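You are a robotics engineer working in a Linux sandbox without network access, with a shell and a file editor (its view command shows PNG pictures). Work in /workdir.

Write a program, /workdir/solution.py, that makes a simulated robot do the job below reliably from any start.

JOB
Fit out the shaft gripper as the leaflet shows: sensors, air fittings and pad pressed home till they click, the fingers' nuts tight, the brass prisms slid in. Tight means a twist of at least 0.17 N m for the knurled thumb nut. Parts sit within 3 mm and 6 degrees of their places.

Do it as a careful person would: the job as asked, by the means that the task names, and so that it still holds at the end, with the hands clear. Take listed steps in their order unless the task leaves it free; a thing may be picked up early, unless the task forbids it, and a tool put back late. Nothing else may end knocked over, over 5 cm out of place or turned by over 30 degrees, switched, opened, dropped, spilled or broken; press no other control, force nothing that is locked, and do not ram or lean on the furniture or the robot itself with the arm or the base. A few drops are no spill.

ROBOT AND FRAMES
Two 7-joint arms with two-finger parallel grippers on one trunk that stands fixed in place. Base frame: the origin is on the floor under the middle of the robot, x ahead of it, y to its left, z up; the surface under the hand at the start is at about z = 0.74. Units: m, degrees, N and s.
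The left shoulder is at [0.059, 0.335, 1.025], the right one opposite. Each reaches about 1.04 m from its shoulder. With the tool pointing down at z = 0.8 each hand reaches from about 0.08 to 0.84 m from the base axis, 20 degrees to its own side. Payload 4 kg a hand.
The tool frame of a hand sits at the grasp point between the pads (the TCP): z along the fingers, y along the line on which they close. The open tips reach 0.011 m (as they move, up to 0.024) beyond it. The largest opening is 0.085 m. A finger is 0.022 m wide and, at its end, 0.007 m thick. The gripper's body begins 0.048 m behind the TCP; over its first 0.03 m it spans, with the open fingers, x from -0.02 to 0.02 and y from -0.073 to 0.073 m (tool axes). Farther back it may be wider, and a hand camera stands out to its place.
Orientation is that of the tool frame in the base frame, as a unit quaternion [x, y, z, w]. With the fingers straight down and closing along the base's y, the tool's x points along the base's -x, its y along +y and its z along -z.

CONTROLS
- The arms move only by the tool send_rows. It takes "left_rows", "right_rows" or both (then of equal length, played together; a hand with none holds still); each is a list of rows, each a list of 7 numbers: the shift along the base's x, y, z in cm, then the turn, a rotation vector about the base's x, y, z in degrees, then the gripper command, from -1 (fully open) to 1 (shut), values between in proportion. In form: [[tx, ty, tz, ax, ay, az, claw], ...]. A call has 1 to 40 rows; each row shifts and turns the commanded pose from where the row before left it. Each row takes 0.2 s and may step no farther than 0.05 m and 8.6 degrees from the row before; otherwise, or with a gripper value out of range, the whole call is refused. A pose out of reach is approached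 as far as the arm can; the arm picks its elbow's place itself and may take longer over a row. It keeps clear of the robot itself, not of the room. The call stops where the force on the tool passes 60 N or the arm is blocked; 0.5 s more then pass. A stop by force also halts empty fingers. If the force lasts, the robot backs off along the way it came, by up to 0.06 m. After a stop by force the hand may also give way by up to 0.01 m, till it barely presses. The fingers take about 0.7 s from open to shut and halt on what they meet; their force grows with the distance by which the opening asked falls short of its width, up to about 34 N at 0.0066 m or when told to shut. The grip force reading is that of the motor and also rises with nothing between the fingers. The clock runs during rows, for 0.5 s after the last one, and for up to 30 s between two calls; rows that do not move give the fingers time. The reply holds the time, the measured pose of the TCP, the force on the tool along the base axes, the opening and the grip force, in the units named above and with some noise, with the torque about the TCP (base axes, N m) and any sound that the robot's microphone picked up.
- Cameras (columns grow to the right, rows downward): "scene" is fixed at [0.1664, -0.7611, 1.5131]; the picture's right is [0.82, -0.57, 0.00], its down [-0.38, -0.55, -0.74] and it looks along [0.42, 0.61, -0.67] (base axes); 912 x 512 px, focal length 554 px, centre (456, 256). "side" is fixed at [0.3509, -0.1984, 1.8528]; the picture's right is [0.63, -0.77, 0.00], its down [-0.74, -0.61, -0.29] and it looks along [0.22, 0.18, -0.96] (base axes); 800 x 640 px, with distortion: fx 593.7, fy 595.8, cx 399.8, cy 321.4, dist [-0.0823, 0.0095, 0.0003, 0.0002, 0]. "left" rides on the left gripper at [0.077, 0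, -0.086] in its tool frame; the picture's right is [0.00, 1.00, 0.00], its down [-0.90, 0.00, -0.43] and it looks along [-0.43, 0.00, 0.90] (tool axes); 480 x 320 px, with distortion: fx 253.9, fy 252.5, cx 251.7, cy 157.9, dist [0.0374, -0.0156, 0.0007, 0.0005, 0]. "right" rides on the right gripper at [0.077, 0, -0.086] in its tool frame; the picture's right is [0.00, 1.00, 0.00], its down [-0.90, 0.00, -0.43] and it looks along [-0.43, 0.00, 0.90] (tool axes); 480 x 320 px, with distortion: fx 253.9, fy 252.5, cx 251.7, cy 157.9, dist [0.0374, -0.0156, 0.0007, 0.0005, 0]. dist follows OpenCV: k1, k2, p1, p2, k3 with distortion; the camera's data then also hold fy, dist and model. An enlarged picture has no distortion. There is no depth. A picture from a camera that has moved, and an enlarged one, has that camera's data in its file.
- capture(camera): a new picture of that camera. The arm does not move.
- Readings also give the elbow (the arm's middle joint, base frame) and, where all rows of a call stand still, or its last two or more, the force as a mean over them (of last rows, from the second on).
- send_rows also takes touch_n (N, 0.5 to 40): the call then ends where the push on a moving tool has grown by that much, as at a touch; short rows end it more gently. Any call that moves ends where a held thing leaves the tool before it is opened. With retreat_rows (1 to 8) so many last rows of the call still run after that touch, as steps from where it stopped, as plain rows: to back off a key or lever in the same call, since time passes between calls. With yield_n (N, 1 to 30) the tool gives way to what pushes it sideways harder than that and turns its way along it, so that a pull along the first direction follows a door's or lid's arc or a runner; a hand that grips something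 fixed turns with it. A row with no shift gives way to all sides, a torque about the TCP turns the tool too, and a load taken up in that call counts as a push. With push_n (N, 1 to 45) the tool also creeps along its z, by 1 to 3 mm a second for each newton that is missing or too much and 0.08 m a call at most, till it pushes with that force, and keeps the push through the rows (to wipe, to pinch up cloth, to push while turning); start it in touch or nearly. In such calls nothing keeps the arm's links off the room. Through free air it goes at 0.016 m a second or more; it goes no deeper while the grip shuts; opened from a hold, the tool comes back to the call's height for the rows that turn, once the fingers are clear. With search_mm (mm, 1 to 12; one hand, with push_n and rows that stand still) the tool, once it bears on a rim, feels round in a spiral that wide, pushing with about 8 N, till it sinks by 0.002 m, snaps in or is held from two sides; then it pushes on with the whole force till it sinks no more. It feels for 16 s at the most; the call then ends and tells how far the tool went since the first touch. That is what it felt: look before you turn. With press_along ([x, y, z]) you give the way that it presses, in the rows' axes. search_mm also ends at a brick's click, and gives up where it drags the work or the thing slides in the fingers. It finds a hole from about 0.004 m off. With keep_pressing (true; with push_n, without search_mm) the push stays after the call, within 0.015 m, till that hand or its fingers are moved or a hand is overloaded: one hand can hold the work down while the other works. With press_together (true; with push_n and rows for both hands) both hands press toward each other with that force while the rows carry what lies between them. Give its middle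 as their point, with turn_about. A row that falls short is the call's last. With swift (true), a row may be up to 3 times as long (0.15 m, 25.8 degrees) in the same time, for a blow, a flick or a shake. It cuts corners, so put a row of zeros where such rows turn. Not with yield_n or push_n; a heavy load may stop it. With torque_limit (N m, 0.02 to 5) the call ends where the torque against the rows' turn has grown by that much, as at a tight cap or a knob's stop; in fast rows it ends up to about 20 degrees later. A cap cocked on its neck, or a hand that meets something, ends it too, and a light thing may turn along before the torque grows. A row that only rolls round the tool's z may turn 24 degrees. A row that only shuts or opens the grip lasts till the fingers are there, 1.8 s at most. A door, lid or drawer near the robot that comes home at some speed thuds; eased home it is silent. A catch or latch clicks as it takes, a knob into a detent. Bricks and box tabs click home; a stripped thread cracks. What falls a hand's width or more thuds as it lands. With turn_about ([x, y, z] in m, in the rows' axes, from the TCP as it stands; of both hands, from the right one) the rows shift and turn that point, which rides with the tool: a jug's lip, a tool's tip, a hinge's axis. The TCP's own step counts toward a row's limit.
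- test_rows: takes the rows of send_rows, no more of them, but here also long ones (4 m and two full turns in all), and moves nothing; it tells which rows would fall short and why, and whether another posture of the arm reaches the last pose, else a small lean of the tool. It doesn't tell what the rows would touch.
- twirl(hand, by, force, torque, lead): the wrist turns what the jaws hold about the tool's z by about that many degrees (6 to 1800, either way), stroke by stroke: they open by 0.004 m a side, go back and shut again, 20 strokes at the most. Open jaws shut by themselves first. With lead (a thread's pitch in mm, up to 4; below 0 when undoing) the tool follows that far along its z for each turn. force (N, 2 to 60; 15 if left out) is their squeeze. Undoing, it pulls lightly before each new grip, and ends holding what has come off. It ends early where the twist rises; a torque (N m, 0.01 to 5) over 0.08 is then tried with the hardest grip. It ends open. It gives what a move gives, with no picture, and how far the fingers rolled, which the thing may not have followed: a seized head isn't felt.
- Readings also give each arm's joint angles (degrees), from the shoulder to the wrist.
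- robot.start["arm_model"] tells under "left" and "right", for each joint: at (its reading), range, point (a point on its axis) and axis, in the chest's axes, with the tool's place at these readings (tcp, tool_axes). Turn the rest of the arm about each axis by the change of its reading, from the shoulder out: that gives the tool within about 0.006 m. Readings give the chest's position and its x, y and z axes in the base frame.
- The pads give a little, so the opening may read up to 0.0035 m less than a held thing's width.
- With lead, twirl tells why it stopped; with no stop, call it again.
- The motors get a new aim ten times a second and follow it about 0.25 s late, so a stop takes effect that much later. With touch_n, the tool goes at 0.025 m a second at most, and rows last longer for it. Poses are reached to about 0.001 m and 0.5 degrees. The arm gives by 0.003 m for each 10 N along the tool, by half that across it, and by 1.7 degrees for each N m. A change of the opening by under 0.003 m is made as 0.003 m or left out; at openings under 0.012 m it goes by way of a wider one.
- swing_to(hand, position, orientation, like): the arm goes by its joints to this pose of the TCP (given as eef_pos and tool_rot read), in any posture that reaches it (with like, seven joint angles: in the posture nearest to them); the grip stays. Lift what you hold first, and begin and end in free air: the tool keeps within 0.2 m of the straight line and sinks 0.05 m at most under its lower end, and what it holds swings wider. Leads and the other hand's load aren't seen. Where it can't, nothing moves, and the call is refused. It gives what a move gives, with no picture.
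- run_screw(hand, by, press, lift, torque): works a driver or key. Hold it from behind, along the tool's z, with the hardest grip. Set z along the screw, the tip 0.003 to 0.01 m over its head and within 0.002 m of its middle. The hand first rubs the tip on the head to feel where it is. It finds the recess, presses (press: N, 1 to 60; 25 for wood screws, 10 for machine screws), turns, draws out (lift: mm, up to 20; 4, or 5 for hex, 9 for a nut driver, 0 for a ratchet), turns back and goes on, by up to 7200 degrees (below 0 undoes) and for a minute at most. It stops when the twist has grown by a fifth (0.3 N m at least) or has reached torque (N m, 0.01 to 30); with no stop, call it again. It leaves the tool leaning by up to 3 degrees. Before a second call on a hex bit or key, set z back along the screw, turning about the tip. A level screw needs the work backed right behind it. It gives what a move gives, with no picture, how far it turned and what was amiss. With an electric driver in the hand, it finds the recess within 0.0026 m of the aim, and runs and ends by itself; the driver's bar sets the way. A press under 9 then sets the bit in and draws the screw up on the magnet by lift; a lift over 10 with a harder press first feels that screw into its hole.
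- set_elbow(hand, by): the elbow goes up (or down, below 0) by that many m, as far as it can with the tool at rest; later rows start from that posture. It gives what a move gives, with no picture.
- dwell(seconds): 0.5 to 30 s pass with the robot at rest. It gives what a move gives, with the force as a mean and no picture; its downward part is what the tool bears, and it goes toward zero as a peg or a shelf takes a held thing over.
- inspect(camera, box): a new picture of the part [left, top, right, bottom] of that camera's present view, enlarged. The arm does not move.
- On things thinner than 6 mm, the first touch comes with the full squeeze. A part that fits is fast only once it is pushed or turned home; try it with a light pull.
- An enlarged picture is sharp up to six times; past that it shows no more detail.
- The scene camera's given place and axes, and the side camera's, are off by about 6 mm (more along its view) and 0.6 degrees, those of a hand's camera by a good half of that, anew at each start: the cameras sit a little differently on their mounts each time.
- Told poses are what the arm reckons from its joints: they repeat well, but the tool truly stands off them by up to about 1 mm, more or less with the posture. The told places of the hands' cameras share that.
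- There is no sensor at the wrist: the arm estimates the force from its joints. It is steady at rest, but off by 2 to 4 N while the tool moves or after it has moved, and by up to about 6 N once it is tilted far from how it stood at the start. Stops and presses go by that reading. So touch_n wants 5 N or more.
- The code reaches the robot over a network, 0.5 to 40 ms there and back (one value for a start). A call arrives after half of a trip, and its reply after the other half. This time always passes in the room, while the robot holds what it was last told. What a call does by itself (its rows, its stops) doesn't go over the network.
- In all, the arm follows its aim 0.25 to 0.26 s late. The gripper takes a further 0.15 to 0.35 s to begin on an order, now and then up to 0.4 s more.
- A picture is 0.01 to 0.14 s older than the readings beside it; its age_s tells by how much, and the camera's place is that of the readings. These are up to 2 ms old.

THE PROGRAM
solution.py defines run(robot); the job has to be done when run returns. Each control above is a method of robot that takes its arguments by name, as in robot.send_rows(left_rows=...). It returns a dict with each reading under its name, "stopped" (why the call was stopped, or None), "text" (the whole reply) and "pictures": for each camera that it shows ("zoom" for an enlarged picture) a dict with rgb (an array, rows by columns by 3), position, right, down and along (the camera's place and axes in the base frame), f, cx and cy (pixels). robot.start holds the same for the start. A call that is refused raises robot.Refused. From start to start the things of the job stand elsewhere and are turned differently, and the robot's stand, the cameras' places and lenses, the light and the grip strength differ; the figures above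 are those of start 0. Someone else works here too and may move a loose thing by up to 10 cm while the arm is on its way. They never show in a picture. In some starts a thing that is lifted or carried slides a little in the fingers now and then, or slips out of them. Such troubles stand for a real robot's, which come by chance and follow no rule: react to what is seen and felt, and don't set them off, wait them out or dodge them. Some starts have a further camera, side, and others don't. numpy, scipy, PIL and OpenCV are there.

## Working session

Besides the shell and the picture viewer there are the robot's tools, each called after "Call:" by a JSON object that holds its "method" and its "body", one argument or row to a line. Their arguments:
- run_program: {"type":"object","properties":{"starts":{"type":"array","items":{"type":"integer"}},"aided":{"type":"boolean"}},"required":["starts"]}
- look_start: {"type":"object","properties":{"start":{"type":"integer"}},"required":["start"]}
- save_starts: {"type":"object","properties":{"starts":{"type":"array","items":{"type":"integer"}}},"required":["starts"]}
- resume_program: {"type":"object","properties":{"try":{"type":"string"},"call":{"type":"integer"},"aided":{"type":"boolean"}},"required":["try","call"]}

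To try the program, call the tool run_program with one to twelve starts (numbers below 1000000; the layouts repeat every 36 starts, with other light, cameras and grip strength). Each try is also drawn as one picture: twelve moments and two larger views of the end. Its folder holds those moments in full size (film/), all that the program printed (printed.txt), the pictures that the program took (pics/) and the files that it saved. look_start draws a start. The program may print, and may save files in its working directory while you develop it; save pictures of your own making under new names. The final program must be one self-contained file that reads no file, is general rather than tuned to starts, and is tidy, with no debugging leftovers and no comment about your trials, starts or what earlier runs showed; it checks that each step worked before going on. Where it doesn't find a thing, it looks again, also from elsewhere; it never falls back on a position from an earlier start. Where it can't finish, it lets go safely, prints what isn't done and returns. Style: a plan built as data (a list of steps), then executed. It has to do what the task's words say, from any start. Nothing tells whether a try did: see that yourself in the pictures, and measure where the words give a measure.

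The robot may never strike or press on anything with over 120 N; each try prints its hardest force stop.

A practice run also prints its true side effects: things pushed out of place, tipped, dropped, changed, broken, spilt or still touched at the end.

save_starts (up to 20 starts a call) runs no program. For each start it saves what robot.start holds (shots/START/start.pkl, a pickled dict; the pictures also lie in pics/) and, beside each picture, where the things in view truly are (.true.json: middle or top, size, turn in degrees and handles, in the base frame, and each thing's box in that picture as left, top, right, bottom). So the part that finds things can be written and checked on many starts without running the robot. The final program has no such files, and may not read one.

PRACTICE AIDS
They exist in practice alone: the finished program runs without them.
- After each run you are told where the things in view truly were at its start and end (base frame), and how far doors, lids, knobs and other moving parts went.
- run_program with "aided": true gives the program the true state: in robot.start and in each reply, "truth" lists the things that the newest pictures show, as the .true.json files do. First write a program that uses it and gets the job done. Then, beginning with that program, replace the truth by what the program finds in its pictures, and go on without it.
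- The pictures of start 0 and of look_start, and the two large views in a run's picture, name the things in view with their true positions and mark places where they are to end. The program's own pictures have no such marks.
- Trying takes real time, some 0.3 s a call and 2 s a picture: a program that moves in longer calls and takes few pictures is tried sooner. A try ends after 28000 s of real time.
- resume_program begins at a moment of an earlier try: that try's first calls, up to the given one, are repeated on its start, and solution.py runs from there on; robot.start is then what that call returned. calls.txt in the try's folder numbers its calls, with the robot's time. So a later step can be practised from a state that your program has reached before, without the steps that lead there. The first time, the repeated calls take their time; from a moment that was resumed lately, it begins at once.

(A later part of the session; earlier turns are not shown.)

```bash
cd /workdir && cat src/e_find.py src/h_bench.py
```

```text
# ---------------------------------------------------------------- finding things in a picture

def colour_maps(view):
    """For each colour of the kit, how well each pixel has it (0 to 1)."""
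    if view.maps is None:
        rgb = cv2.GaussianBlur(view.rgb, (0, 0), 0.7)
        hue, sat, value = cv2.split(cv2.cvtColor(rgb / 255, cv2.COLOR_RGB2HSV))
        greenness = (rgb[..., 1] - rgb[..., 0]) / (rgb[..., 1] + 10)

        def tint(low, high, saturation):
            off = np.abs(wrap(hue - (low + high) / 2)) - (high - low) / 2
            return ramp(off, 5, 0) * ramp(sat, saturation - 0.1, saturation) * ramp(value, 0.08, 0.14)

        green = tint(85, 190, 0.12) * ramp(greenness, 0.04, 0.1)
        light = value / (np.median(value[green > 0.5]) if (green > 0.5).mean() > 0.1 else 0.55)
        plain = ramp(sat * value, 0.2, 0.12)
        view.maps = {
            "green": green,
            "red": tint(-22, 9, 0.42),
            "orange": tint(10, 32, 0.45),
            "brown": tint(10, 40, 0.3) * ramp(light, 1.6, 1.3),
            "wood": tint(20, 45, 0.25),
            "brass": np.maximum(tint(37, 75, 0.32), ramp(value, 0.88, 0.96)),
            "blue": tint(200, 245, 0.4),
            "black": plain * np.maximum(ramp(light, 0.42, 0.3), ramp(light, 0.85, 0.7) * ramp(greenness, 0.12, 0.06)),
            "metal": plain * ramp(light, 0.6, 0.8) * ramp(greenness, 0.11, 0.06)}
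    return view.maps


def coloured_spots(view, T, skin, covers):
    """Pixels at which a surface should show a telling colour, and those colours. Upright metal mirrors the bench."""
    rows, colours = skin
    points = apply(T, rows[:, :3])
    telling = (colours != "steel") & ((colours != "metal") | (rows[:, 3:] @ T[2, :3] > 0.8))
    telling &= view.unhidden(points, covers)
    return view.project(points[telling]), colours[telling]


def colour_agreement(view, shape, T, covers):
    pixels, colours = coloured_spots(view, T, shape.skin_seen_from(apply(inverse(T), view.eye)), covers)
    maps = colour_maps(view)
    return (sum(lookup(maps[c], pixels[colours == c]).sum() for c in set(colours)) + 1) / (len(colours) + 2)


def depth_inside(mask):
    return cv2.distanceTransform(np.uint8(mask), cv2.DIST_L2, 5)


def unexplained(view, known, widest):
    """The pixels that belong neither to the jaws, nor to known things, nor to something over widest pixels across."""
    wide = depth_inside((colour_maps(view)["green"] < 0.4) & ~(view.covered(known) ^ view.covered())) > widest / 2
    return ~view.covered(known) & (depth_inside(~wide) > widest / 2 + 2)


def changed(view, earlier, known):
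    """The pixels that show something new since an earlier picture from the same place, known things apart."""
    pixels = np.dstack(np.indices(view.rgb.shape[:2])[::-1])
    then = earlier.project(view.on_level(pixels.reshape(-1, 2), TABLE_Z)).reshape(pixels.shape)
    gain = np.log((view.colours(pixels, 1.0) + 20) / (earlier.colours(then, 1.0) + 20.0))
    gain -= np.median(gain, axis=(0, 1))
    new = (np.abs(gain.mean(-1)) + 2 * np.ptp(gain, axis=-1) > 0.25) & (colour_maps(view)["green"] < 0.6)
    return cv2.morphologyEx(np.uint8(new & earlier.inside(then) & ~view.covered(known)), cv2.MORPH_OPEN, np.ones((3, 3))) > 0


def blobs(view, mask, z, smallest, largest):
    """Where the patches of a mask are, taken at height z, the largest first; sizes are areas in m^2."""
    count, _, stats, middles = cv2.connectedComponentsWithStats(np.uint8(mask))
    places = view.on_level(middles[1:], z) if count > 1 else np.zeros((0, 3))
    areas = stats[1:, cv2.CC_STAT_AREA] * (apply(inverse(view.camera), places)[:, 2] / view.f) ** 2
    wanted = (areas > smallest) & (areas < largest) & view.inside(middles[1:], 15)
    return places[wanted][np.argsort(-areas[wanted])]


class Matcher:
    """Slides a shape's outline and colours over a picture, shrunk to about a pixel a millimetre at one place."""

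    def __init__(self, view, shape, place, radius, pixel):
        self.view, self.shape = view, shape
        per_metre = view.f / max(apply(inverse(view.camera), place)[2], 0.05)
        self.shrink = min(1.0, 1 / (per_metre * pixel))
        self.span = max(1, int(radius * per_metre * self.shrink))
        rgb = cv2.GaussianBlur(self._small(view.rgb), (0, 0), 0.6)
        gy, gx = np.gradient(rgb, axis=(0, 1)) / (rgb.mean(2, keepdims=True) + 60)
        xx, xy, yy = (gx * gx).sum(2), (gx * gy).sum(2), (gy * gy).sum(2)
        strength, angle = ramp(np.sqrt(xx + yy), 0.02, 0.09), 0.5 * np.arctan2(2 * xy, xx - yy)
        maps = {c: self._small(m) for c, m in colour_maps(view).items()}
        for k in range(12):
            response = (strength * np.cos(angle - k * np.pi / 12) ** 8).astype(np.float32)
            maps[k] = cv2.GaussianBlur(cv2.dilate(response, np.ones((3, 3))), (0, 0), 1.0)
        self.layer = {key: i for i, key in enumerate(maps)}
        self.windows = np.lib.stride_tricks.sliding_window_view(
            np.array([np.pad(m, self.span + 1) for m in maps.values()]), (2 * self.span + 1,) * 2, axis=(1, 2))
        self.aspect = cache(lambda eye: (shape.edges_seen_from(np.array(eye), 3), shape.skin_seen_from(np.array(eye))))

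    def _small(self, image):
        return cv2.resize(np.float32(image), None, fx=self.shrink, fy=self.shrink, interpolation=cv2.INTER_AREA)

    def _slide(self, pixels, keys, count):
        chosen = np.linspace(0, len(keys) - 1, min(count, len(keys))).astype(int)
        u, v = ((pixels[chosen] + 0.5) * self.shrink).astype(int).T + 1
        return self.windows[[self.layer[key] for key in keys[chosen]], v, u].sum(0) / max(len(chosen), count / 4)

    def eye_for(self, T):
        return tuple(np.round(apply(inverse(T), self.view.eye), 4))

    def best_shift(self, T, covers):
        """How well the shape in this pose matches at best, and the pixel where its middle then is."""
        view = self.view
        samples, skin = self.aspect(self.eye_for(T))
        samples = samples[view.unhidden(apply(T, samples[:, :3]), covers)]
        at = view.project(apply(T, samples[:, :3]))
        run = view.project(apply(T, samples[:, :3] + MM * samples[:, 3:])) - at
        directions = np.round(np.arctan2(run[:, 0], -run[:, 1]) * 12 / np.pi).astype(int) % 12
        score = self._slide(at, directions, 120) + 0.6 * self._slide(*coloured_spots(view, T, skin, covers), 60)
        v, u = np.unravel_index(score.argmax(), score.shape)
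        return score[v, u], view.project(apply(T, self.shape.middle)) + (np.array([u, v]) - self.span) / self.shrink


@dataclass
class Found:
    pose: np.ndarray
    support: float      # the share of its visible edges that the pictures bear out
    colour: float       # the share of its visible surface that has the right colour
    in_sight: float     # the share of its edges that nothing hides
    length: float       # that of its visible edges, mm

    @property
    def score(self):
        return self.support * min(1.0, 0.3 + self.colour)

    @property
    def evidence(self):
        return (self.score - 0.35) * self.length


def best_of(fits):
    return max(fits, key=lambda found: found.score, default=NOTHING)


NOTHING = Found(np.eye(4), 0.0, 0.0, 0.0, 0.0)
SURE, LIKELY = 0.62, 0.48
ON_BENCH = (0.01, 0.01, 0.0004, 0.01, 0.01, 8)
ON_SOMETHING = (0.005, 0.005, 0.005, 0.01, 0.01, 5)
FREE = (0.005, 0.005, 0.005, 5, 5, 5)


def refine(views, shape, T, sigma, reaches, covers=(), axes=None):
    """Fits one thing to pictures. sigma: how far it may shift (m) and turn (degrees) along the given axes."""
    frame = pose(apply(T, shape.middle))
    if axes is not None:
        frame[:3, :3] = axes[:3, :3]
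    in_frame = inverse(frame) @ T

    def moved(x):
        return frame @ pose(x[:3], x[3:]) @ in_frame

    x, matches = fit_edges([(v, shape, covers) for v in views],
                           lambda x: [inverse(v.camera) @ moved(x) for v in views], sigma, reaches)
    return Found(moved(x), support_of(matches),
                 float(np.mean([colour_agreement(v, shape, moved(x), covers) for v in views])),
                 float(np.mean([m.in_sight for m in matches])), sum(m.length.sum() / m.scale for m in matches))


def best_matches(view, shape, attitudes, place, radius, covers, count, pixel):
    """The poses near a place in which a shape matches best. attitudes are those it may have, apart from x and y."""
    sight = view.project(place)
    if not view.inside(sight):
        return []

    def put(T, pixel_of_middle):
        middle = apply(T, shape.middle)
        return shifted(T, view.on_level(pixel_of_middle, middle[2])[0] - middle)

    matcher = Matcher(view, shape, place, radius, pixel)
    by_aspect = {}
    for _, at, T in sorted(((*matcher.best_shift(put(T, sight), covers), T) for T in attitudes), key=lambda r: -r[0]):
        by_aspect.setdefault(matcher.eye_for(put(T, sight)), put(T, at))
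    return list(by_aspect.values())[:count]


def recognise(view, shape, attitudes, place, radius, covers=(), sigma=ON_BENCH, pixel=MM):
    reaches = np.array([3, 2, 1.2, 0.8, 0.6]) * pixel / MM
    return best_of(refine([view], shape, T, sigma, reaches, covers)
                   for T in best_matches(view, shape, attitudes, place, radius, covers, 3, pixel))


def all_round(T, step):
    return [flat(0, 0, 0, yaw) @ T for yaw in np.arange(0, 359.9, step)]


def spot_body(view):
    """Where the body's four bright slides on their dark deck show best: its pose, up to a half turn."""
    cell, z = 0.004, TABLE_Z + SLIDE_TOP * MM
    xs, ys = np.arange(0.2, 1.1, cell), np.arange(-0.7, 0.7, cell)
    grid = np.stack([*np.meshgrid(xs, ys, indexing="ij"), np.full((len(xs), len(ys)), z)], axis=-1)
    maps, pixels = colour_maps(view), view.project(grid)
    contrast = (maps["metal"] - maps["black"]) * ~view.covered()
    plan_view = np.float32(lookup(np.float32(contrast), pixels) * view.inside(pixels))
    local = np.stack(np.meshgrid(*[np.arange(-34, 35) * cell] * 2, [0], indexing="ij"), axis=-1)[:, :, 0]
    best = (-1.0, None)
    for yaw in range(-90, 90, 3):
        x, y = np.abs(apply(flat(0, 0, 0, -yaw), local) / MM).transpose(2, 0, 1)[:2]
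        pattern = np.float32(2.0 * ((x > 20) & (x < 52) & (y > 30) & (y < 112)) - ((x < 58) & (y < 118)))
        _, score, _, (j, i) = cv2.minMaxLoc(cv2.matchTemplate(plan_view, pattern, cv2.TM_CCORR))
        score /= np.abs(pattern).sum()
        if score > best[0]:
            best = (score, flat(xs[i + 34], ys[j + 34], TABLE_Z, yaw))
    return best[1]


# ---------------------------------------------------------------- finding a part that may lie any way up

@cache
def any_way_up(is_round):
    spins = {tilt: 1 if is_round else max(1, round(24 * np.sin(np.radians(tilt)))) for tilt in range(0, 181, 15)}
    return [T for tilt, count in spins.items() for spin in all_round(np.eye(4), 360 / count)
            for T in all_round(pose(rotvec=(0, tilt, 0)) @ spin, 15)]


def sunk(shape, T, things):
    """How deep a shape would be in the bench or in other things; below 0 it would float."""
    points = apply(T, shape.skin[0][::3, :3])
    depths = [other.depth_of(apply(inverse(P), points)) for other, P in things
              if norm(apply(P, other.middle) - apply(T, shape.middle)) < other.radius + shape.radius]
    return max([TABLE_Z - points[:, 2].min()] + depths)


def levelled(kind, T):
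    """A part's pose, turned about its middle to the nearest attitude in which it rests on something level."""
    ups = [(T @ turn)[:3, :3] @ rest[2, :3] for turn in kind.alike for rest in rests_of(kind)]
    up = max(ups, key=lambda u: u[2])
    if kind.round:
        axis, tilt = T[:3, 2], angle_between(up, T[:3, 2])
        return turned(T, unit(np.cross(UP, axis)) * (tilt - tilt_of(T)), apply(T, kind.shape.middle))
    return turned(T, least_turn(up, UP), apply(T, kind.shape.middle))


def locate(views, kind, places, covers):
    """The best fit to several pictures of a part near one of some places."""
    shape = kind.shape
    pixel, reaches = shape.radius / 16, np.array([3, 2, 1.5, 1, 0.6])
    covers = [(other, T) for other, T in covers if norm(T[:3, 3] - places[0]) < other.radius + 0.12]

    def likeliest(fits, deepest):
        return sorted((f for f in fits if sunk(shape, f.pose, covers) < deepest), key=lambda f: -f.evidence)

    def jointly(poses, sigma=FREE):
        return (likeliest((refine(views, shape, T, sigma, reaches, covers) for T in poses), 0.005) + [NOTHING])[0]

    starts = []
    for view in views:
        guesses = []
        for place in places:
            there = [pose(place, least_turn(UP, view.eye - place)) @ T @ pose(-shape.middle) for T in any_way_up(kind.round)]
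            guesses += best_matches(view, shape, there, place, shape.radius + 0.005, (), 10 + len(there) // 200, pixel)
        for fit in likeliest((refine([view], shape, T, FREE, reaches * pixel / MM, covers) for T in guesses), 0.03)[:3]:
            ray = unit(apply(fit.pose, shape.middle) - view.eye)
            starts += [shifted(T, depth * MM * ray) for T in (fit.pose, levelled(kind, fit.pose)) for depth in range(-40, 41, 4)]
    best = jointly(T for T in starts if -0.008 < sunk(shape, T, covers) < 0.006)
    if best is NOTHING:
        return best
    best = jointly(turned(best.pose, (x, y, 0), apply(best.pose, shape.middle)) for x in (-8, 0, 8) for y in (-8, 0, 8))
    level = levelled(kind, best.pose)
    lowered = raised(level, TABLE_Z - apply(level, shape.corners)[:, 2].min())
    simpler = jointly([lowered], ON_BENCH), jointly([level], ON_SOMETHING)
    return next((fit for fit in simpler if fit.score > best.score - 0.04), best)


# ---------------------------------------------------------------- what stands on the bench, and the room round it

@dataclass(eq=False)
class Thing:
    kind: Kind
    pose: np.ndarray
    score: float = 1.0
    seen_from: float = 0.0      # the camera's distance when the pose was measured

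    @property
    def middle(self):
        return apply(self.pose, self.kind.shape.middle)

    @property
    def upright(self):
        return any(tilt_of(self.pose @ turn) < 1 for turn in self.kind.alike)

    @property
    def fallen(self):
        return not self.upright or self.middle[2] > TABLE_Z + self.kind.shape.middle[2] + 0.01


@cache
def rests_of(kind):
    """The poses in which a part rests on the bench with its middle over the origin: upright, then fallen."""
    rests = []
    for down in (-UP, *kind.falls):
        T = pose(rotvec=least_turn(np.array(down), -UP))
        lowest = apply(T, kind.shape.corners)[:, 2].min()
        rests.append(shifted(T, (*-apply(T, kind.shape.middle)[:2], TABLE_Z - lowest)))
    return rests


MAP_FROM, MAP_SIZE, COARSE = np.array([0.1, -0.8]), (1100, 1600), 4
MARGINS = (1, 3, 6, 12)
CRAMPED = (25.0, 8.0, 2.0, 0.0)


@cache
def coarse_grid():
    cells = np.stack(np.meshgrid(*[np.arange(COARSE / 2, n, COARSE) for n in MAP_SIZE], indexing="ij"), axis=-1)
    return np.dstack([MAP_FROM + cells * MM, np.full(cells.shape[:2], TABLE_Z)])


def bare_and_foreign(overviews, known):
    """Which cells of the bench were seen bare, and how high whatever else stands there is taken to be.

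    overviews lists pictures with their maps of green.
    """
    grid = coarse_grid()
    bare, other = np.zeros((2, *grid.shape[:2]), bool)
    for view, green_map in overviews:
        pixels = view.project(grid)
        seen = view.inside(pixels) & (lookup(np.float32(view.covered(known)), pixels) < 0.01)
        green = lookup(green_map, pixels) > 0.4
        bare |= seen & green
        other |= seen & ~green
    foreign = cv2.morphologyEx(np.uint8(other & ~bare), cv2.MORPH_OPEN, np.ones((3, 3)))
    return bare, np.minimum(0.033 + 1.8 * depth_inside(foreign) * COARSE * MM, 0.28) * foreign


class Room:
    """The heights of things over the bench, cell by cell of 1 mm, also widened by each of the MARGINS."""

    def __init__(self, foreign, things):
        self.heights = grown = cv2.resize(np.float32(foreign), None, fx=COARSE, fy=COARSE, interpolation=cv2.INTER_NEAREST)
        for shape, T in things:
            for solid in shape.solids:
                self._add(solid, T)
        self.widened = []
        for margin in range(1, MARGINS[-1] + 1):
            grown = cv2.dilate(grown, cv2.getStructuringElement(cv2.MORPH_CROSS if margin % 2 else cv2.MORPH_RECT, (3, 3)))
            if margin in MARGINS:
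                self.widened.append(grown)

    def _add(self, solid, T):
        cells = self._cells(apply(T, solid.corners))
        (i0, j0), (i1, j1) = cells.min(0), cells.max(0) + 1
        floor = np.dstack([MAP_FROM + np.mgrid[i0:i1, j0:j1].transpose(1, 2, 0) * MM, np.full((i1 - i0, j1 - j0), TABLE_Z)])
        slope = solid.planes[:, :3] @ T[2, :3]
        slope[np.abs(slope) < 1e-6] = 1e-6
        rise = (0.3 * MM - apply(inverse(T), floor) @ solid.planes[:, :3].T - solid.planes[:, 3]) / slope
        top, bottom = rise[..., slope > 0].min(-1), rise[..., slope < 0].max(-1)
        self.heights[i0:i1, j0:j1] = np.maximum(self.heights[i0:i1, j0:j1], np.where(top > bottom, top, 0))

    @staticmethod
    def _cells(points):
        return np.clip(np.round((points[:, :2] - MAP_FROM) / MM).astype(int), 0, np.array(MAP_SIZE) - 1)

    def _depth(self, heights, points, margin):
        below = heights[tuple(self._cells(points).T)]
        return float((TABLE_Z + below + np.where(below > 0, min(margin, 3), 1) * MM - points[:, 2]).max())

    def blocks(self, points):
        return self._depth(self.heights, points, 0) > 0

    def lift_needed(self, points):
        return self._depth(self.widened[-1], points, MARGINS[-1])

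    def cost(self, points):
        """Nothing where the points are well clear, more the tighter it is, infinite where they would touch."""
        cost = np.inf
        for heights, margin, cramped in zip(self.widened, MARGINS, CRAMPED):
            if self._depth(heights, points, margin) > 0:
                break
            cost = cramped
        return cost


# ---------------------------------------------------------------- choosing a hand and a grasp

PICK_GAP, RELEASE_GAP = 0.010, 0.006
LOOK_HEIGHT = 0.05


@dataclass(eq=False)
class Grasp:
    tool: np.ndarray    # in the part's frame
    grip: Grip
    gap: float          # how much wider than the part the jaws are as they come

    @property
    def width(self):
        return self.grip.width * MM

    @cached_property
    def let_go(self):
        """How far above its seat the part is when the jaws have to open."""
        if not self.grip.stays_above:
            return 0.0
        return (self.grip.stays_above + 3.5) * MM - apply(self.tool, jaws_outline(self.width))[:, 2].min()

    def cramping(self, room, tool, gap):
        """How tight it is at a tool pose for the hand, which opens by a gap there."""
        if room.blocks(apply(tool, jaws_outline(self.width))):
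            return np.inf
        return room.cost(apply(tool, hand_outline(self.width + gap)))


@cache
def grasps_of(kind, for_seating):
    """Each grip of a kind, with the hand pitched to any angle about the line on which the jaws close."""
    grasps = []
    for grip in kind.grips if for_seating else kind.grips + kind.pinches:
        near = hand_outline((grip.width + 3) * MM)
        near = near[near[:, 2] > -0.07]
        step, gap = (5, PICK_GAP) if grip in kind.grips else (10, RELEASE_GAP)
        for flip, pitch in itertools.product((0, 180), range(0, 360, step)):
            tool = (pose(np.array(grip.at) * MM, ACROSS[grip.across]) @ flat(0, 0, 0, flip) @ pose(rotvec=(0, pitch, 0))
                    @ pose((grip.aside * MM, 0, grip.beyond * MM - tip_depth(grip.width * MM))))
            if kind.shape.distance(apply(tool, near)).min() > 0:
                grasps.append(Grasp(tool, grip, gap))
    return grasps


@dataclass
class Transfer:
    cost: float
    hand: Hand = None
    thing: Thing = None
    grasp: Grasp = None
    start: np.ndarray = None
    goal: np.ndarray = None
    to_seat: bool = False


def cheapest(costs, extra, limit):
    """The index with the least costs[i] + extra(i) under a limit, and that sum; extra is asked as seldom as can be."""
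    best = None
    for i in np.argsort(costs):
        if costs[i] >= limit:
            break
        cost = costs[i] + extra(i)
        if cost < limit:
            best, limit = i, cost
    return best, np.inf if best is None else limit


def plan_transfer(hands, thing, goals, room, onward=None, best=Transfer(np.inf)):
    """The easiest way to take a thing and put it at one of the goals, or the best so far if none is easier.

    The goals are seats, unless onward tells for each what it would cost to go on from there.
    """
    to_seat = onward is None
    grasps = grasps_of(thing.kind, to_seat)
    tools = np.array([g.tool for g in grasps])[:, None]
    starts, goals = thing.pose @ np.array(thing.kind.alike), np.array(goals)
    for hand in hands:
        pick_effort = hand.effort(starts @ tools, 0.02)
        put_effort = np.full((len(grasps), len(goals)), np.inf)
        able = np.isfinite(pick_effort).any(1)
        put_effort[able] = (1.5 * hand.effort(goals @ tools[able], (thing.kind.lead_in + 6) * MM) if to_seat
                            else 0.5 * hand.effort(goals @ tools[able], 0.02) + onward)
        least = pick_effort.min(1) + put_effort.min(1) + [g.grip.cost for g in grasps]
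        for g in np.argsort(least):
            if least[g] >= best.cost:
                break
            grasp, limit = grasps[g], best.cost - grasps[g].grip.cost

            def at_pick(i):
                tool = starts[i] @ grasp.tool
                sight = np.linspace(thing.middle, (raised(tool, LOOK_HEIGHT) @ CAMERA_MOUNT)[:3, 3], 40)[3:]
                return grasp.cramping(room, tool, grasp.gap) + 12 * room.blocks(sight)

            def at_put(j):
                return grasp.cramping(room, raised(goals[j] @ grasp.tool, to_seat * grasp.let_go), RELEASE_GAP)

            i, pick = cheapest(pick_effort[g], at_pick, limit - put_effort[g].min())
            j, put = cheapest(put_effort[g], at_put, limit - pick if i is not None else -1)
            if j is not None:
                best = Transfer(grasp.grip.cost + pick + put, hand, thing, grasp, starts[i], goals[j], to_seat)
    return best


def plan_stroke(hands, seat, room):
    """The hand and its tool poses, in turning order, for a long and easy stroke that runs a nut down."""
    best = (np.inf, None, None)
    for grasp in (g for g in grasps_of(NUTS, True) if tilt_of(g.tool) > 140):
        tools = seat @ np.array(ROUND[::-1]) @ grasp.tool
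        cramping = np.array([grasp.cramping(room, T, RELEASE_GAP) for T in tools])
        for hand in hands:
            costs = 2 * hand.effort(tools, 0.012) + cramping + grasp.grip.cost
            for first, length in itertools.product(range(-len(tools), 0), range(2, 9)):
                stroke = np.arange(first, first + length + 1)
                best = min(best, (costs[stroke].mean() + 60 / length, hand, tools[stroke]), key=lambda b: b[0])
    return best[1:]
```

```bash
cd /workdir && cat src/f_hand.py src/g_plan.py; cat dev/lg.py dev/sh.py dev/lib.py
```

```text
# ---------------------------------------------------------------- one arm with its camera

DOWN = pose(rotvec=(0, 180, 0))
SHOULDER = np.array([0.059, 0.335, 1.025])
ROW_SHIFT, ROW_TURN, MOST_ROWS = 0.04, 8.0, 40
UPPER_ARM, FOREARM, WRIST_BACK, LONGEST = 0.4208, 0.3143, 0.3095, 0.731
MOST_BEND, MOST_ROLL, MOST_LEAN = 108.0, 182.0, 72.0


class Trouble(Exception):
    """An attempt did not work out."""


class DeadEnd(Trouble):
    """Another attempt would not help."""


def pointing_down(x, y, z, yaw=0.0):
    """A tool pose with the jaws straight down; at yaw 0 the camera looks away from the robot."""
    return flat(x, y, z, yaw) @ DOWN


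def lean_and_yaw(T):
    """Splits a tool pose into a lean from straight down (a rotation vector) and a yaw."""
    lean = least_turn(-UP, T[:3, 2])
    return lean, yaw_of(pose(rotvec=-lean) @ T @ DOWN)


class Hand:
    def __init__(self, robot, name):
        self.robot, self.name = robot, name
        self.side = 1 if name == "left" else -1
        self.shoulder = SHOULDER * (1, self.side, 1)
        self.lens = robot.capture(camera=name)["pictures"][name]
        self.mount_error = np.eye(4)
        self.claw = -1.0
        self.sounds = []
        self.shunned = []       # tool poses at which something went wrong
        self.read(robot.start)

    def read(self, reply):
        self.pose = pose(reply[self.name + "_eef_pos"])
        self.pose[:3, :3] = Rotation.from_quat(reply[self.name + "_tool_rot"]).as_matrix()
        self.opening = reply[self.name + "_opening"]
        self.force = np.array(reply[self.name + "_wrist_force"])
        self.torque = np.array(reply[self.name + "_ft_torque"])
        self.joints = np.array(reply[self.name + "_joint angles"])
        if reply.get("heard"):
            self.sounds.append(str(reply["heard"]))
        return reply

    @property
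    def camera_in_tool(self):
        return CAMERA_MOUNT @ self.mount_error

    @property
    def holds(self):
        return self.claw > 0.99 and self.opening > 0.004

    @property
    def clicks(self):
        return sum("snap" in sound or "click" in sound for sound in self.sounds)

    # -- what it can reach

    def to_wrist(self, tools):
        return tools[..., :3, 3] - WRIST_BACK * tools[..., :3, 2] - self.shoulder

    def posture(self, tools):
        """The seven joint angles, with the elbow on top, for a tool pose or an array of them."""
        x, y, z = (tools[..., :3, i] for i in range(3))
        to_wrist = self.to_wrist(tools)
        span, way = np.linalg.norm(to_wrist, axis=-1, keepdims=True), unit(to_wrist)
        across = unit(np.cross(UP, way))
        cosine = np.clip((FOREARM ** 2 + span ** 2 - UPPER_ARM ** 2) / (2 * FOREARM * span), -1, 1)
        forearm = cosine * way + np.sqrt(1 - cosine ** 2) * np.cross(across, way)
        upper_arm = unit(to_wrist - FOREARM * forearm)
        swing, twist, roll = self.side * np.degrees(np.arctan2(
            [-way[..., 1], dot(z, across), -dot(forearm, y)],
            [way[..., 0], dot(z, np.cross(across, forearm)), dot(forearm, x)]))
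        return np.array([swing, angle_between(UP, upper_arm), 0 * swing, angle_between(upper_arm, forearm),
                         twist, angle_between(forearm, z), roll])

    def effort(self, tools, lift):
        """How awkward each of an array of tool poses is; infinite where it, or a lift from it, is out of reach."""
        to_wrist, lean = self.to_wrist(tools), angle_between(-UP, tools[..., :3, 2])
        span, stretch = np.sort(np.linalg.norm([to_wrist, to_wrist + lift * UP], axis=-1), axis=0)
        able = (stretch < LONGEST) & (span > 0.27) & (lean < MOST_LEAN) & (np.abs(tools[..., 2, 1]) < 0.6)
        tools, lean = tools[able], lean[able]
        twist, bend, roll = np.abs(self.posture(tools)[4:])
        cost = (0.25 * lean + 10 * ramp(lean, 45, 65) + 40 * np.abs(tools[:, 2, 1])
                + 15 * ramp(stretch[able], LONGEST - 0.016, LONGEST) ** 2 + roll / 60 + 30 * ramp(roll, 135, 165)
                + 30 * ramp(bend, 30, 15) + 30 * ramp(bend, MOST_BEND - 10, MOST_BEND) + 30 * ramp(twist, 95, 125))
        for T in self.shunned:
            cost += 15 * ((np.abs(tools - T) < (0.35, 0.35, 0.35, 0.02)).all((1, 2)))
        efforts = np.full(able.shape, np.inf)
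        efforts[able] = np.where((bend < MOST_BEND) & (twist < 125), cost, np.inf)
        return efforts

    def eased(self, T):
        """The pose, tipped outward and shifted toward the shoulder as far as it takes to be in reach."""
        outward = unit(self.to_wrist(T) * (1, 1, 0))
        leans = (turned(T, np.cross(outward, UP) * lean) for lean in range(0, 90, 2))
        T = next((L for L in leans if self.posture(L)[5] < MOST_BEND), T)
        to_wrist = self.to_wrist(T)
        excess = norm(to_wrist[:2]) - np.sqrt(max(LONGEST ** 2 - to_wrist[2] ** 2, 0.01))
        return shifted(T, -max(excess, 0) * outward)

    def viewpoint(self, point, distance, roll):
        """A pose that points at a point from a distance, leaning no more than the reach asks for.

        roll is the last joint's angle: at 0 the camera looks toward the shoulder, at 180 away from it.
        """
        outward = unit((point - self.shoulder) * (1, 1, 0))
        T = pointing_down(*(point + distance * UP), np.degrees(np.arctan2(*outward[1::-1])) + 180 - self.side * roll)
        leans = (turned(T, np.cross(outward, UP) * lean, point) for lean in range(0, 60, 2))
        return next((L for L in leans if norm(self.to_wrist(L)) < LONGEST - 0.015), self.eased(T))

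    # -- moving

    def send(self, steps, **options):
        """Plays steps of (shift in m, turn in degrees) with the present grip; tells why they ended early, if they did."""
        rows = [[float(v) for v in (*(np.array(s[:3]) * 100), *s[3:], self.claw)] for s in steps]
        reply = self.read(self.robot.send_rows(**{self.name + "_rows": rows}, **options))
        return reply["stopped"] or next((f"{key}: {reply[key]}" for key in reply if "out of reach" in key), None)

    def hold_still(self, rows=2):
        self.send([np.zeros(6)] * rows)

    def path(self, goals, pace):
        """For each goal, the poses that lead to it, turning the way round that the last joint allows."""
        legs, here, roll = [], self.pose, self.joints[6]
        for goal in goals:
            (lean0, yaw0), (lean1, yaw1) = lean_and_yaw(here), lean_and_yaw(goal)
            roll += wrap(self.posture(goal)[6] - self.posture(here)[6] + self.side * (yaw1 - yaw0))
            turn = min((wrap(yaw1 - yaw0) + k * 360 for k in (-1, 0, 1)),
                       key=lambda t: abs(t) + 30 * max(abs(roll - self.side * t) - MOST_ROLL, 0))
            roll = np.clip(roll - self.side * turn, -175, 175)
            start, way = here[:3, 3], goal[:3, 3] - here[:3, 3]
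            n = int(np.ceil(max(norm(way) / pace, np.hypot(turn, norm(lean1 - lean0)) / ROW_TURN) - 1e-4))
            legs.append([turned(pointing_down(*(start + s * way), yaw0 + s * turn), lean0 + s * (lean1 - lean0))
                         for s in np.linspace(0, 1, n + 1)])
            here = goal
        return legs

    def steps_through(self, goals, pace=ROW_SHIFT, turn_pace=8.5):
        steps = []
        for leg in self.path(goals, pace):
            for here, there in zip(leg, leg[1:]):
                step = np.r_[there[:3, 3] - here[:3, 3], turn_between(here, there)]
                pieces = int(norm(step[3:]) / turn_pace) + 1
                steps += [step / pieces] * pieces
        return steps

    def play(self, steps):
        for first in range(0, len(steps), MOST_ROWS):
            stop = self.send(steps[first:first + MOST_ROWS])
            if stop:
                raise Trouble(f"the {self.name} arm stopped: {stop}")

    def move(self, *goals):
        self.play(self.steps_through(goals) + [np.zeros(6)] * 2)

    def settle_at(self, goal):
        """Goes to a goal nearby and corrects what it missed it by."""
        for _ in range(3):
            self.move(goal)
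            if norm((self.pose - goal)[:2, 3]) < 0.4 * MM:
                break

    def swing(self, goal):
        """Goes to a goal high over the bench by the joints, which brings the elbow back on top."""
        self.read(self.robot.swing_to(hand=self.name, position=goal[:3, 3].tolist(), like=self.posture(goal).tolist(),
                                      orientation=Rotation.from_matrix(goal[:3, :3]).as_quat().tolist()))

    def feel(self, *goals, touch=6.0):
        """Goes slowly through goals until something is touched; tells how far above the last the tool is then."""
        pace = max(0.005, norm((goals[-1] - self.pose)[:3, 3]) / 25)
        self.send(self.steps_through(goals, pace)[:MOST_ROWS] or [np.zeros(6)], touch_n=touch)
        return (self.pose - goals[-1])[2, 3]

    def press(self, force, deepest, free):
        """Pushes straight down, giving way sideways, till a click, the force or the depth, and lets up again.

        free is the force reading in free air.
        """
        start, sent, clicks = self.pose[:3, 3], np.zeros(3), self.clicks
        inward = unit((self.shoulder - start) * (1, 1, 0))
        for _ in range(30):
            felt = self.force - free
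            if felt[2] > (min(force, 10) if self.clicks > clicks else force) or self.pose[2, 3] < deepest:
                break
            down = 2.5 * MM * ramp(norm(felt[:2]), 5, 2)
            step = np.r_[np.clip(felt[:2] * 0.2 * MM, -MM, MM), -down] + 0.12 * down * inward
            if self.send([np.r_[step, 0, 0, 0]]):
                return
            sent += step
        note("press", np.round((self.pose[:3, 3] - start) * 1000, 1), self.force - free)
        self.send([np.r_[self.pose[:3, 3] - start - sent, 0, 0, 0] / 3] * 3)

    def set_opening(self, opening, wait=True):
        self.claw = float(np.clip(1 - 2 * opening / WIDEST, -1, 1))
        if wait:
            self.hold_still(1)

    # -- looking

    def look(self, points=None, margin=0.0):
        """A picture enlarged round points of the base frame; with none, the whole view."""
        height, width = self.lens["rgb"].shape[:2]
        size = np.array([width, height], float)
        middle, half = size / 2, size / 2
        if points is not None:
            seen = apply(inverse(self.pose @ self.camera_in_tool), np.atleast_2d(points))
            depth = np.maximum(seen[:, 2:], 0.03)
            pixels = self.lens["f"] * seen[:, :2] / depth + (self.lens["cx"], self.lens["cy"])
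            rim = self.lens["f"] * margin / depth
            low, high = (pixels - rim).min(0), (pixels + rim).max(0)
            half = size / 2 * np.clip(((high - low) / size).max(), 1 / 6, 1)
            middle = np.clip((low + high) / 2, half, size - half)
        frame = [int(round(v)) for v in (*(middle - half), *(middle + half))]
        picture = self.robot.inspect(camera=self.name, box=frame)["pictures"]["zoom"]
        return View(picture, self.pose, self.camera_in_tool, self.opening)


# ---------------------------------------------------------------- the plan

ACROSS = {"x": (0, 0, 90), "y": (0, 0, 0), "z": (90, 0, 0)}


@dataclass(frozen=True)
class Grip:
    """A way to hold a part, in mm."""
    at: tuple                   # the part's point between the pads
    width: float
    beyond: float               # how far the tips reach past that point
    across: str = "y"           # the part's axis along which the jaws close
    cost: float = 0.0
    stays_above: float = 0.0    # the height over the seat below which the jaws have no room
    aside: float = 0.0          # how far off the pads' middle the point is


def pinches(across, width, *points):
    """Grips with the very tips, for a part that has fallen; the first point is the best."""
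    return tuple(Grip(at, width, 3.5, across, 10 + 2 * i + 0.5 * abs(aside), aside=aside)
                 for i, at in enumerate(points) for aside in (-7, 0, 7))


@dataclass(frozen=True, eq=False)
class Kind:
    name: str
    shape: Shape
    colour: str
    patch: float        # the least area of that colour that it shows, m^2
    alike: tuple        # the turns that leave it as it was
    falls: tuple        # the sides on which it can lie, the handiest first
    lead_in: float      # how far above its seat it meets its pin, socket or slot, mm
    grips: tuple        # those with which it can be seated
    pinches: tuple

    @property
    def round(self):
        return self.alike is ROUND


@dataclass(frozen=True, eq=False)
class Step:
    action: str         # "press", "set", "screw" or "slide"
    kind: Kind
    place: str
    seat: np.ndarray    # the part's pose in the body's frame

    def __str__(self):
        return f"{self.action} a {self.kind.name} {self.place}"


ROUND = tuple(all_round(np.eye(4), 15))
EITHER_END_UP = (np.eye(4), pose((0, 0, 36 * MM), (180, 0, 0)))
ON_SIDE_OR_HEAD = ((1, 0, 0), (0, 0, 1))

PADS = Kind("pad", PAD, "red", 1e-4, ROUND, ON_SIDE_OR_HEAD, 13.5,
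            (Grip((0, 0, 15), 24, 9), Grip((0, 0, 21), 24, 8, cost=5)),
            pinches("y", 24, (0, 0, 14), (0, 0, 22), (0, 0, 6)) + pinches("y", 18, (0, 0, 36)) + pinches("z", 44, (0, 0, 22)))
SENSORS = Kind("sensor", SENSOR, "orange", 4e-5, ROUND, ON_SIDE_OR_HEAD, 18,
               (Grip((0, 0, 39), 12, 14), Grip((0, 0, 43), 12, 9, cost=5)),
               pinches("y", 12, (0, 0, 30), (0, 0, 44), (0, 0, 10)) + pinches("z", 54, (0, 0, 27)))
VALVES = Kind("throttle valve", VALVE, "blue", 6e-5, ROUND, ON_SIDE_OR_HEAD, 12,
              (Grip((0, 0, 14), 19, 9), Grip((0, 0, 18), 19, 7, cost=5)),
              pinches("y", 19, (0, 0, 12), (0, 0, 19), (0, 0, 5)) + pinches("y", 11.4, (0, 0, 31))
              + pinches("z", 36, (0, 0, 18)))
SILENCERS = Kind("silencer", SILENCER, "brown", 1e-4, ROUND, ((1, 0, 0.04), (0, 0, 1)), 12,
                 (Grip((0, 0, 28), 17, 10), Grip((0, 0, 30), 17, 8, cost=3)),
                 pinches("y", 17, (0, 0, 26), (0, 0, 33)) + pinches("y", 19, (0, 0, 7)) + pinches("z", 41, (0, 0, 20.5)))
FINGERS = Kind("finger", FINGER, "metal", 2e-4, (np.eye(4),),
               ((0, 1, 0), (0, -1, 0), (1, 0, 0), (-0.57, 0, -0.82), (-0.684, 0, 0.729)), 22,
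               (Grip((29, 0, 56), 29.6, 12), Grip((28.8, 0, 54), 20, 10, "x")),
               pinches("y", 29.6, *((x, 0, z) for x, z in ((29, 30), (29, 46), (27, 10), (8, 6), (30, 62), (-12, 6), (-30, 6))))
               + pinches("x", 20, *((28.8, y, z) for y in (0, -8, 8) for z in (42, 26, 54)))
               + pinches("z", 12.1, *((x, y, 6.05) for x in (-8, -28) for y in (0, -8, 8))))
NUTS = Kind("thumb nut", NUT, "black", 2e-4, ROUND, ((0.92, 0, -0.39), *ON_SIDE_OR_HEAD), 10,
            (Grip((0, 0, 18.5), 24.6, 7), Grip((0, 0, 20), 24.6, 4, cost=5)),
            pinches("y", 24.6, (0, 0, 18.5)) + pinches("y", 13.6, (0, 0, 6)) + pinches("z", 24, (0, 0, 12)))
PRISMS = Kind("prism", PRISM, "brass", 2.5e-4, EITHER_END_UP, ((1, 0, 0), (-1, 0, 0), (0, 1, 0), (-0.5, 0.87, 0)), 36,
              (Grip((10.5, 0, 28), 29.6, 9), Grip((0, 0, 31.5), 24.5, 5, "x", cost=28, stays_above=36)),
              pinches("y", 29.6, (1, 0, 18), (4, 0, 26), (8, 0, 31)) + pinches("x", 24.5, (0, 0, 29), (0, -4, 29), (0, 4, 29))
              + pinches("z", 36, (3, 0, 18), (5, 8, 18)))


def on_body(x, y, z, yaw=0.0):
    return flat(x * MM, y * MM, z * MM, yaw)


SIDES = {"left": 1, "right": -1}
SLIDES = {f"{row} {side}": on_body(x, y * 71.0, SLIDE_TOP, -90 * y)
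          for row, x in (("back", ROW), ("front", -ROW)) for side, y in SIDES.items()}
NUT_ON_FINGER, PRISM_IN_FINGER = on_body(-22, 0, 12.1), on_body(41.4, 0, 36.2)

PLAN = [
    Step("press", PADS, "onto the middle pin", on_body(0, 0, 52.5)),
    *(Step("press", SENSORS, f"into the {side} socket", on_body(0, y * SOCKET, 56.5)) for side, y in SIDES.items()),
    *(Step("press", VALVES, f"onto the inner {side} nipple", on_body(NIPPLE, y * 25, MANIFOLD_TOP))
      for side, y in SIDES.items()),
    *(Step("press", SILENCERS, f"onto the outer {side} nipple", on_body(NIPPLE, y * 75, MANIFOLD_TOP))
      for side, y in SIDES.items()),
    *(Step("set", FINGERS, f"on the {name} slide", slide) for name, slide in SLIDES.items()),
    *(Step("screw", NUTS, f"onto the {name} stud", slide @ NUT_ON_FINGER) for name, slide in SLIDES.items()),
    *(Step("slide", PRISMS, f"into the {name} finger", slide @ PRISM_IN_FINGER) for name, slide in SLIDES.items()),
]
KINDS = (FINGERS, PRISMS, PADS, VALVES, SILENCERS, NUTS, SENSORS)
import re,sys,glob
# lg.py run pattern [from_call to_call]: compact log lines
r,pat=sys.argv[1:3]; lo,hi=(int(sys.argv[3]),int(sys.argv[4])) if len(sys.argv)>3 else (0,10**9)
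for d in sorted(glob.glob(f'/workdir/runs/{r}')):
    print('==',d.split('/')[-1])
    for l in open(d+'/printed.txt'):
        m=re.match(r'\[(\d+) ',l)
        if m and not lo<=int(m[1])<=hi or not l.strip() or l.startswith(('truly','start ','Trouble:')): continue
        if re.search(pat,l) or not m and hi>10**8:
            l=re.sub(r' +',' ',l.rstrip()); l=re.sub(r'^\[(\d+) \d+s p\d+\]',r'\1',l).replace('[ ','[').replace(' ]',']'); l=re.sub(r'(?<![\d])0\.(?=\d)','.',l); l=re.sub(r'\.(?=[ \]])','',l); print(l[:190])
import sys,glob,cv2,numpy as np,os
# sh.py run n n n ... : montage of the program's n-th pictures
ns=[]
for a in sys.argv[1:]:
    if '_' in a: fs=sorted(glob.glob(f'/workdir/runs/{a}/pics/*_zoom.png'),key=lambda f:int(os.path.basename(f).split('_')[0]))
    else: ns.append((a,fs[int(a)]))
pass; cols=3 if len(ns)!=4 and len(ns)>2 else min(2,len(ns)); cols=4 if len(ns)>9 else cols; w=1200//cols if cols>1 else 800; h=w*2//3
ims=[]
for n,f in ns:
    im=cv2.resize(cv2.imread(f),(w,h),interpolation=cv2.INTER_AREA); cv2.putText(im,str(n),(4,18),0,.6,(255,0,255),2); ims.append(im)
while len(ims)%cols: ims.append(ims[0]*0)
cv2.imwrite('/workdir/v/a.png',np.vstack([np.hstack(ims[i:i+cols]) for i in range(0,len(ims),cols)]))
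import os
os.environ['OMP_NUM_THREADS']=os.environ['OPENBLAS_NUM_THREADS']='1'
import pickle, time, glob, json, sys
exec(compile(''.join(open(f).read() for f in sorted(glob.glob('/workdir/src/[a-y]_*.py'))),'all','exec'))
from mont import mont
np.set_printoptions(suppress=True,linewidth=200,precision=3)
def draw(view,items,scale=1,covers=()):
    im=np.ascontiguousarray(view.rgb.astype(np.uint8)); im=cv2.resize(im,None,fx=scale,fy=scale,interpolation=cv2.INTER_CUBIC)
    for shape,T in items:
        s=shape.edges_seen_from(apply(inverse(T),view.camera[:3,3])); P=apply(T,s[:,:3]); P=P[view.unhidden(P,covers)]; p=(view.project(P)+.5)*scale-.5
        for u,v in np.round(p).astype(int):
            if 0<=u<im.shape[1] and 0<=v<im.shape[0]: im[v,u]=(255,0,255)
    return im
def truth(s):
    seen={}
    for f in glob.glob(f'/workdir/shots/{s}/pics/*.true.json'):
        for t in json.load(open(f))['things']: seen[(t['name'],tuple(t['centre']))]=t
    return list(seen.values())
def note(*a): print(*a)
def keep(*a): pass
def delta(A,B): 
    D=inverse(A)@B; return np.round(np.r_[D[:3,3]*1000,Rotation.from_matrix(D[:3,:3]).as_rotvec(degrees=True)],1)+0
def wdelta(A,B): return np.round(np.r_[(B[:3,3]-A[:3,3])*1000,turn_between(A,B)],1)+0
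KN={k.name:k for k in KINDS}
class Run:
    def __init__(s,r):
        s.d=glob.glob(f'/workdir/runs/{r}')[0]; s.LOG,_,s.SNAPS,s.KEPT,s.CALLS=pickle.load(open(s.d+'/log.pkl','rb'))
        s.fs=sorted(glob.glob(s.d+'/pics/*_zoom.png'),key=lambda f:int(os.path.basename(f).split('_')[0]))
    def view(s,n):
        h,p,tool,op,cam=s.LOG[n]; return View(dict(p,rgb=cv2.imread(s.fs[n])[...,::-1].copy()),tool,cam,op)
class FakeRobot:
    class Refused(Exception): pass
    start={f'{h}_{k}':v for h in('left','right') for k,v in dict(eef_pos=(.4,0,1),tool_rot=(0,1,0,0),opening=.085,wrist_force=(0,0,0),ft_torque=(0,0,0)).items()}
    start.update({h+'_joint angles':[0]*7 for h in('left','right')})
    def capture(s,camera): return {'pictures':{camera:dict(rgb=np.zeros((320,480,3)),f=253.9,cx=251.7,cy=157.9)}}
def world(st):
    W=Fitter(FakeRobot())
    W.body=st['body']; W.holder=st['holder']; W.bare,W.foreign=st['bare'],st['foreign']
    W.loose=[Thing(KN[n],T,s) for n,T,s in st['loose']]; W.fitted={PLAN[i]:T for i,T in st['fitted'].items()}
    return W
```

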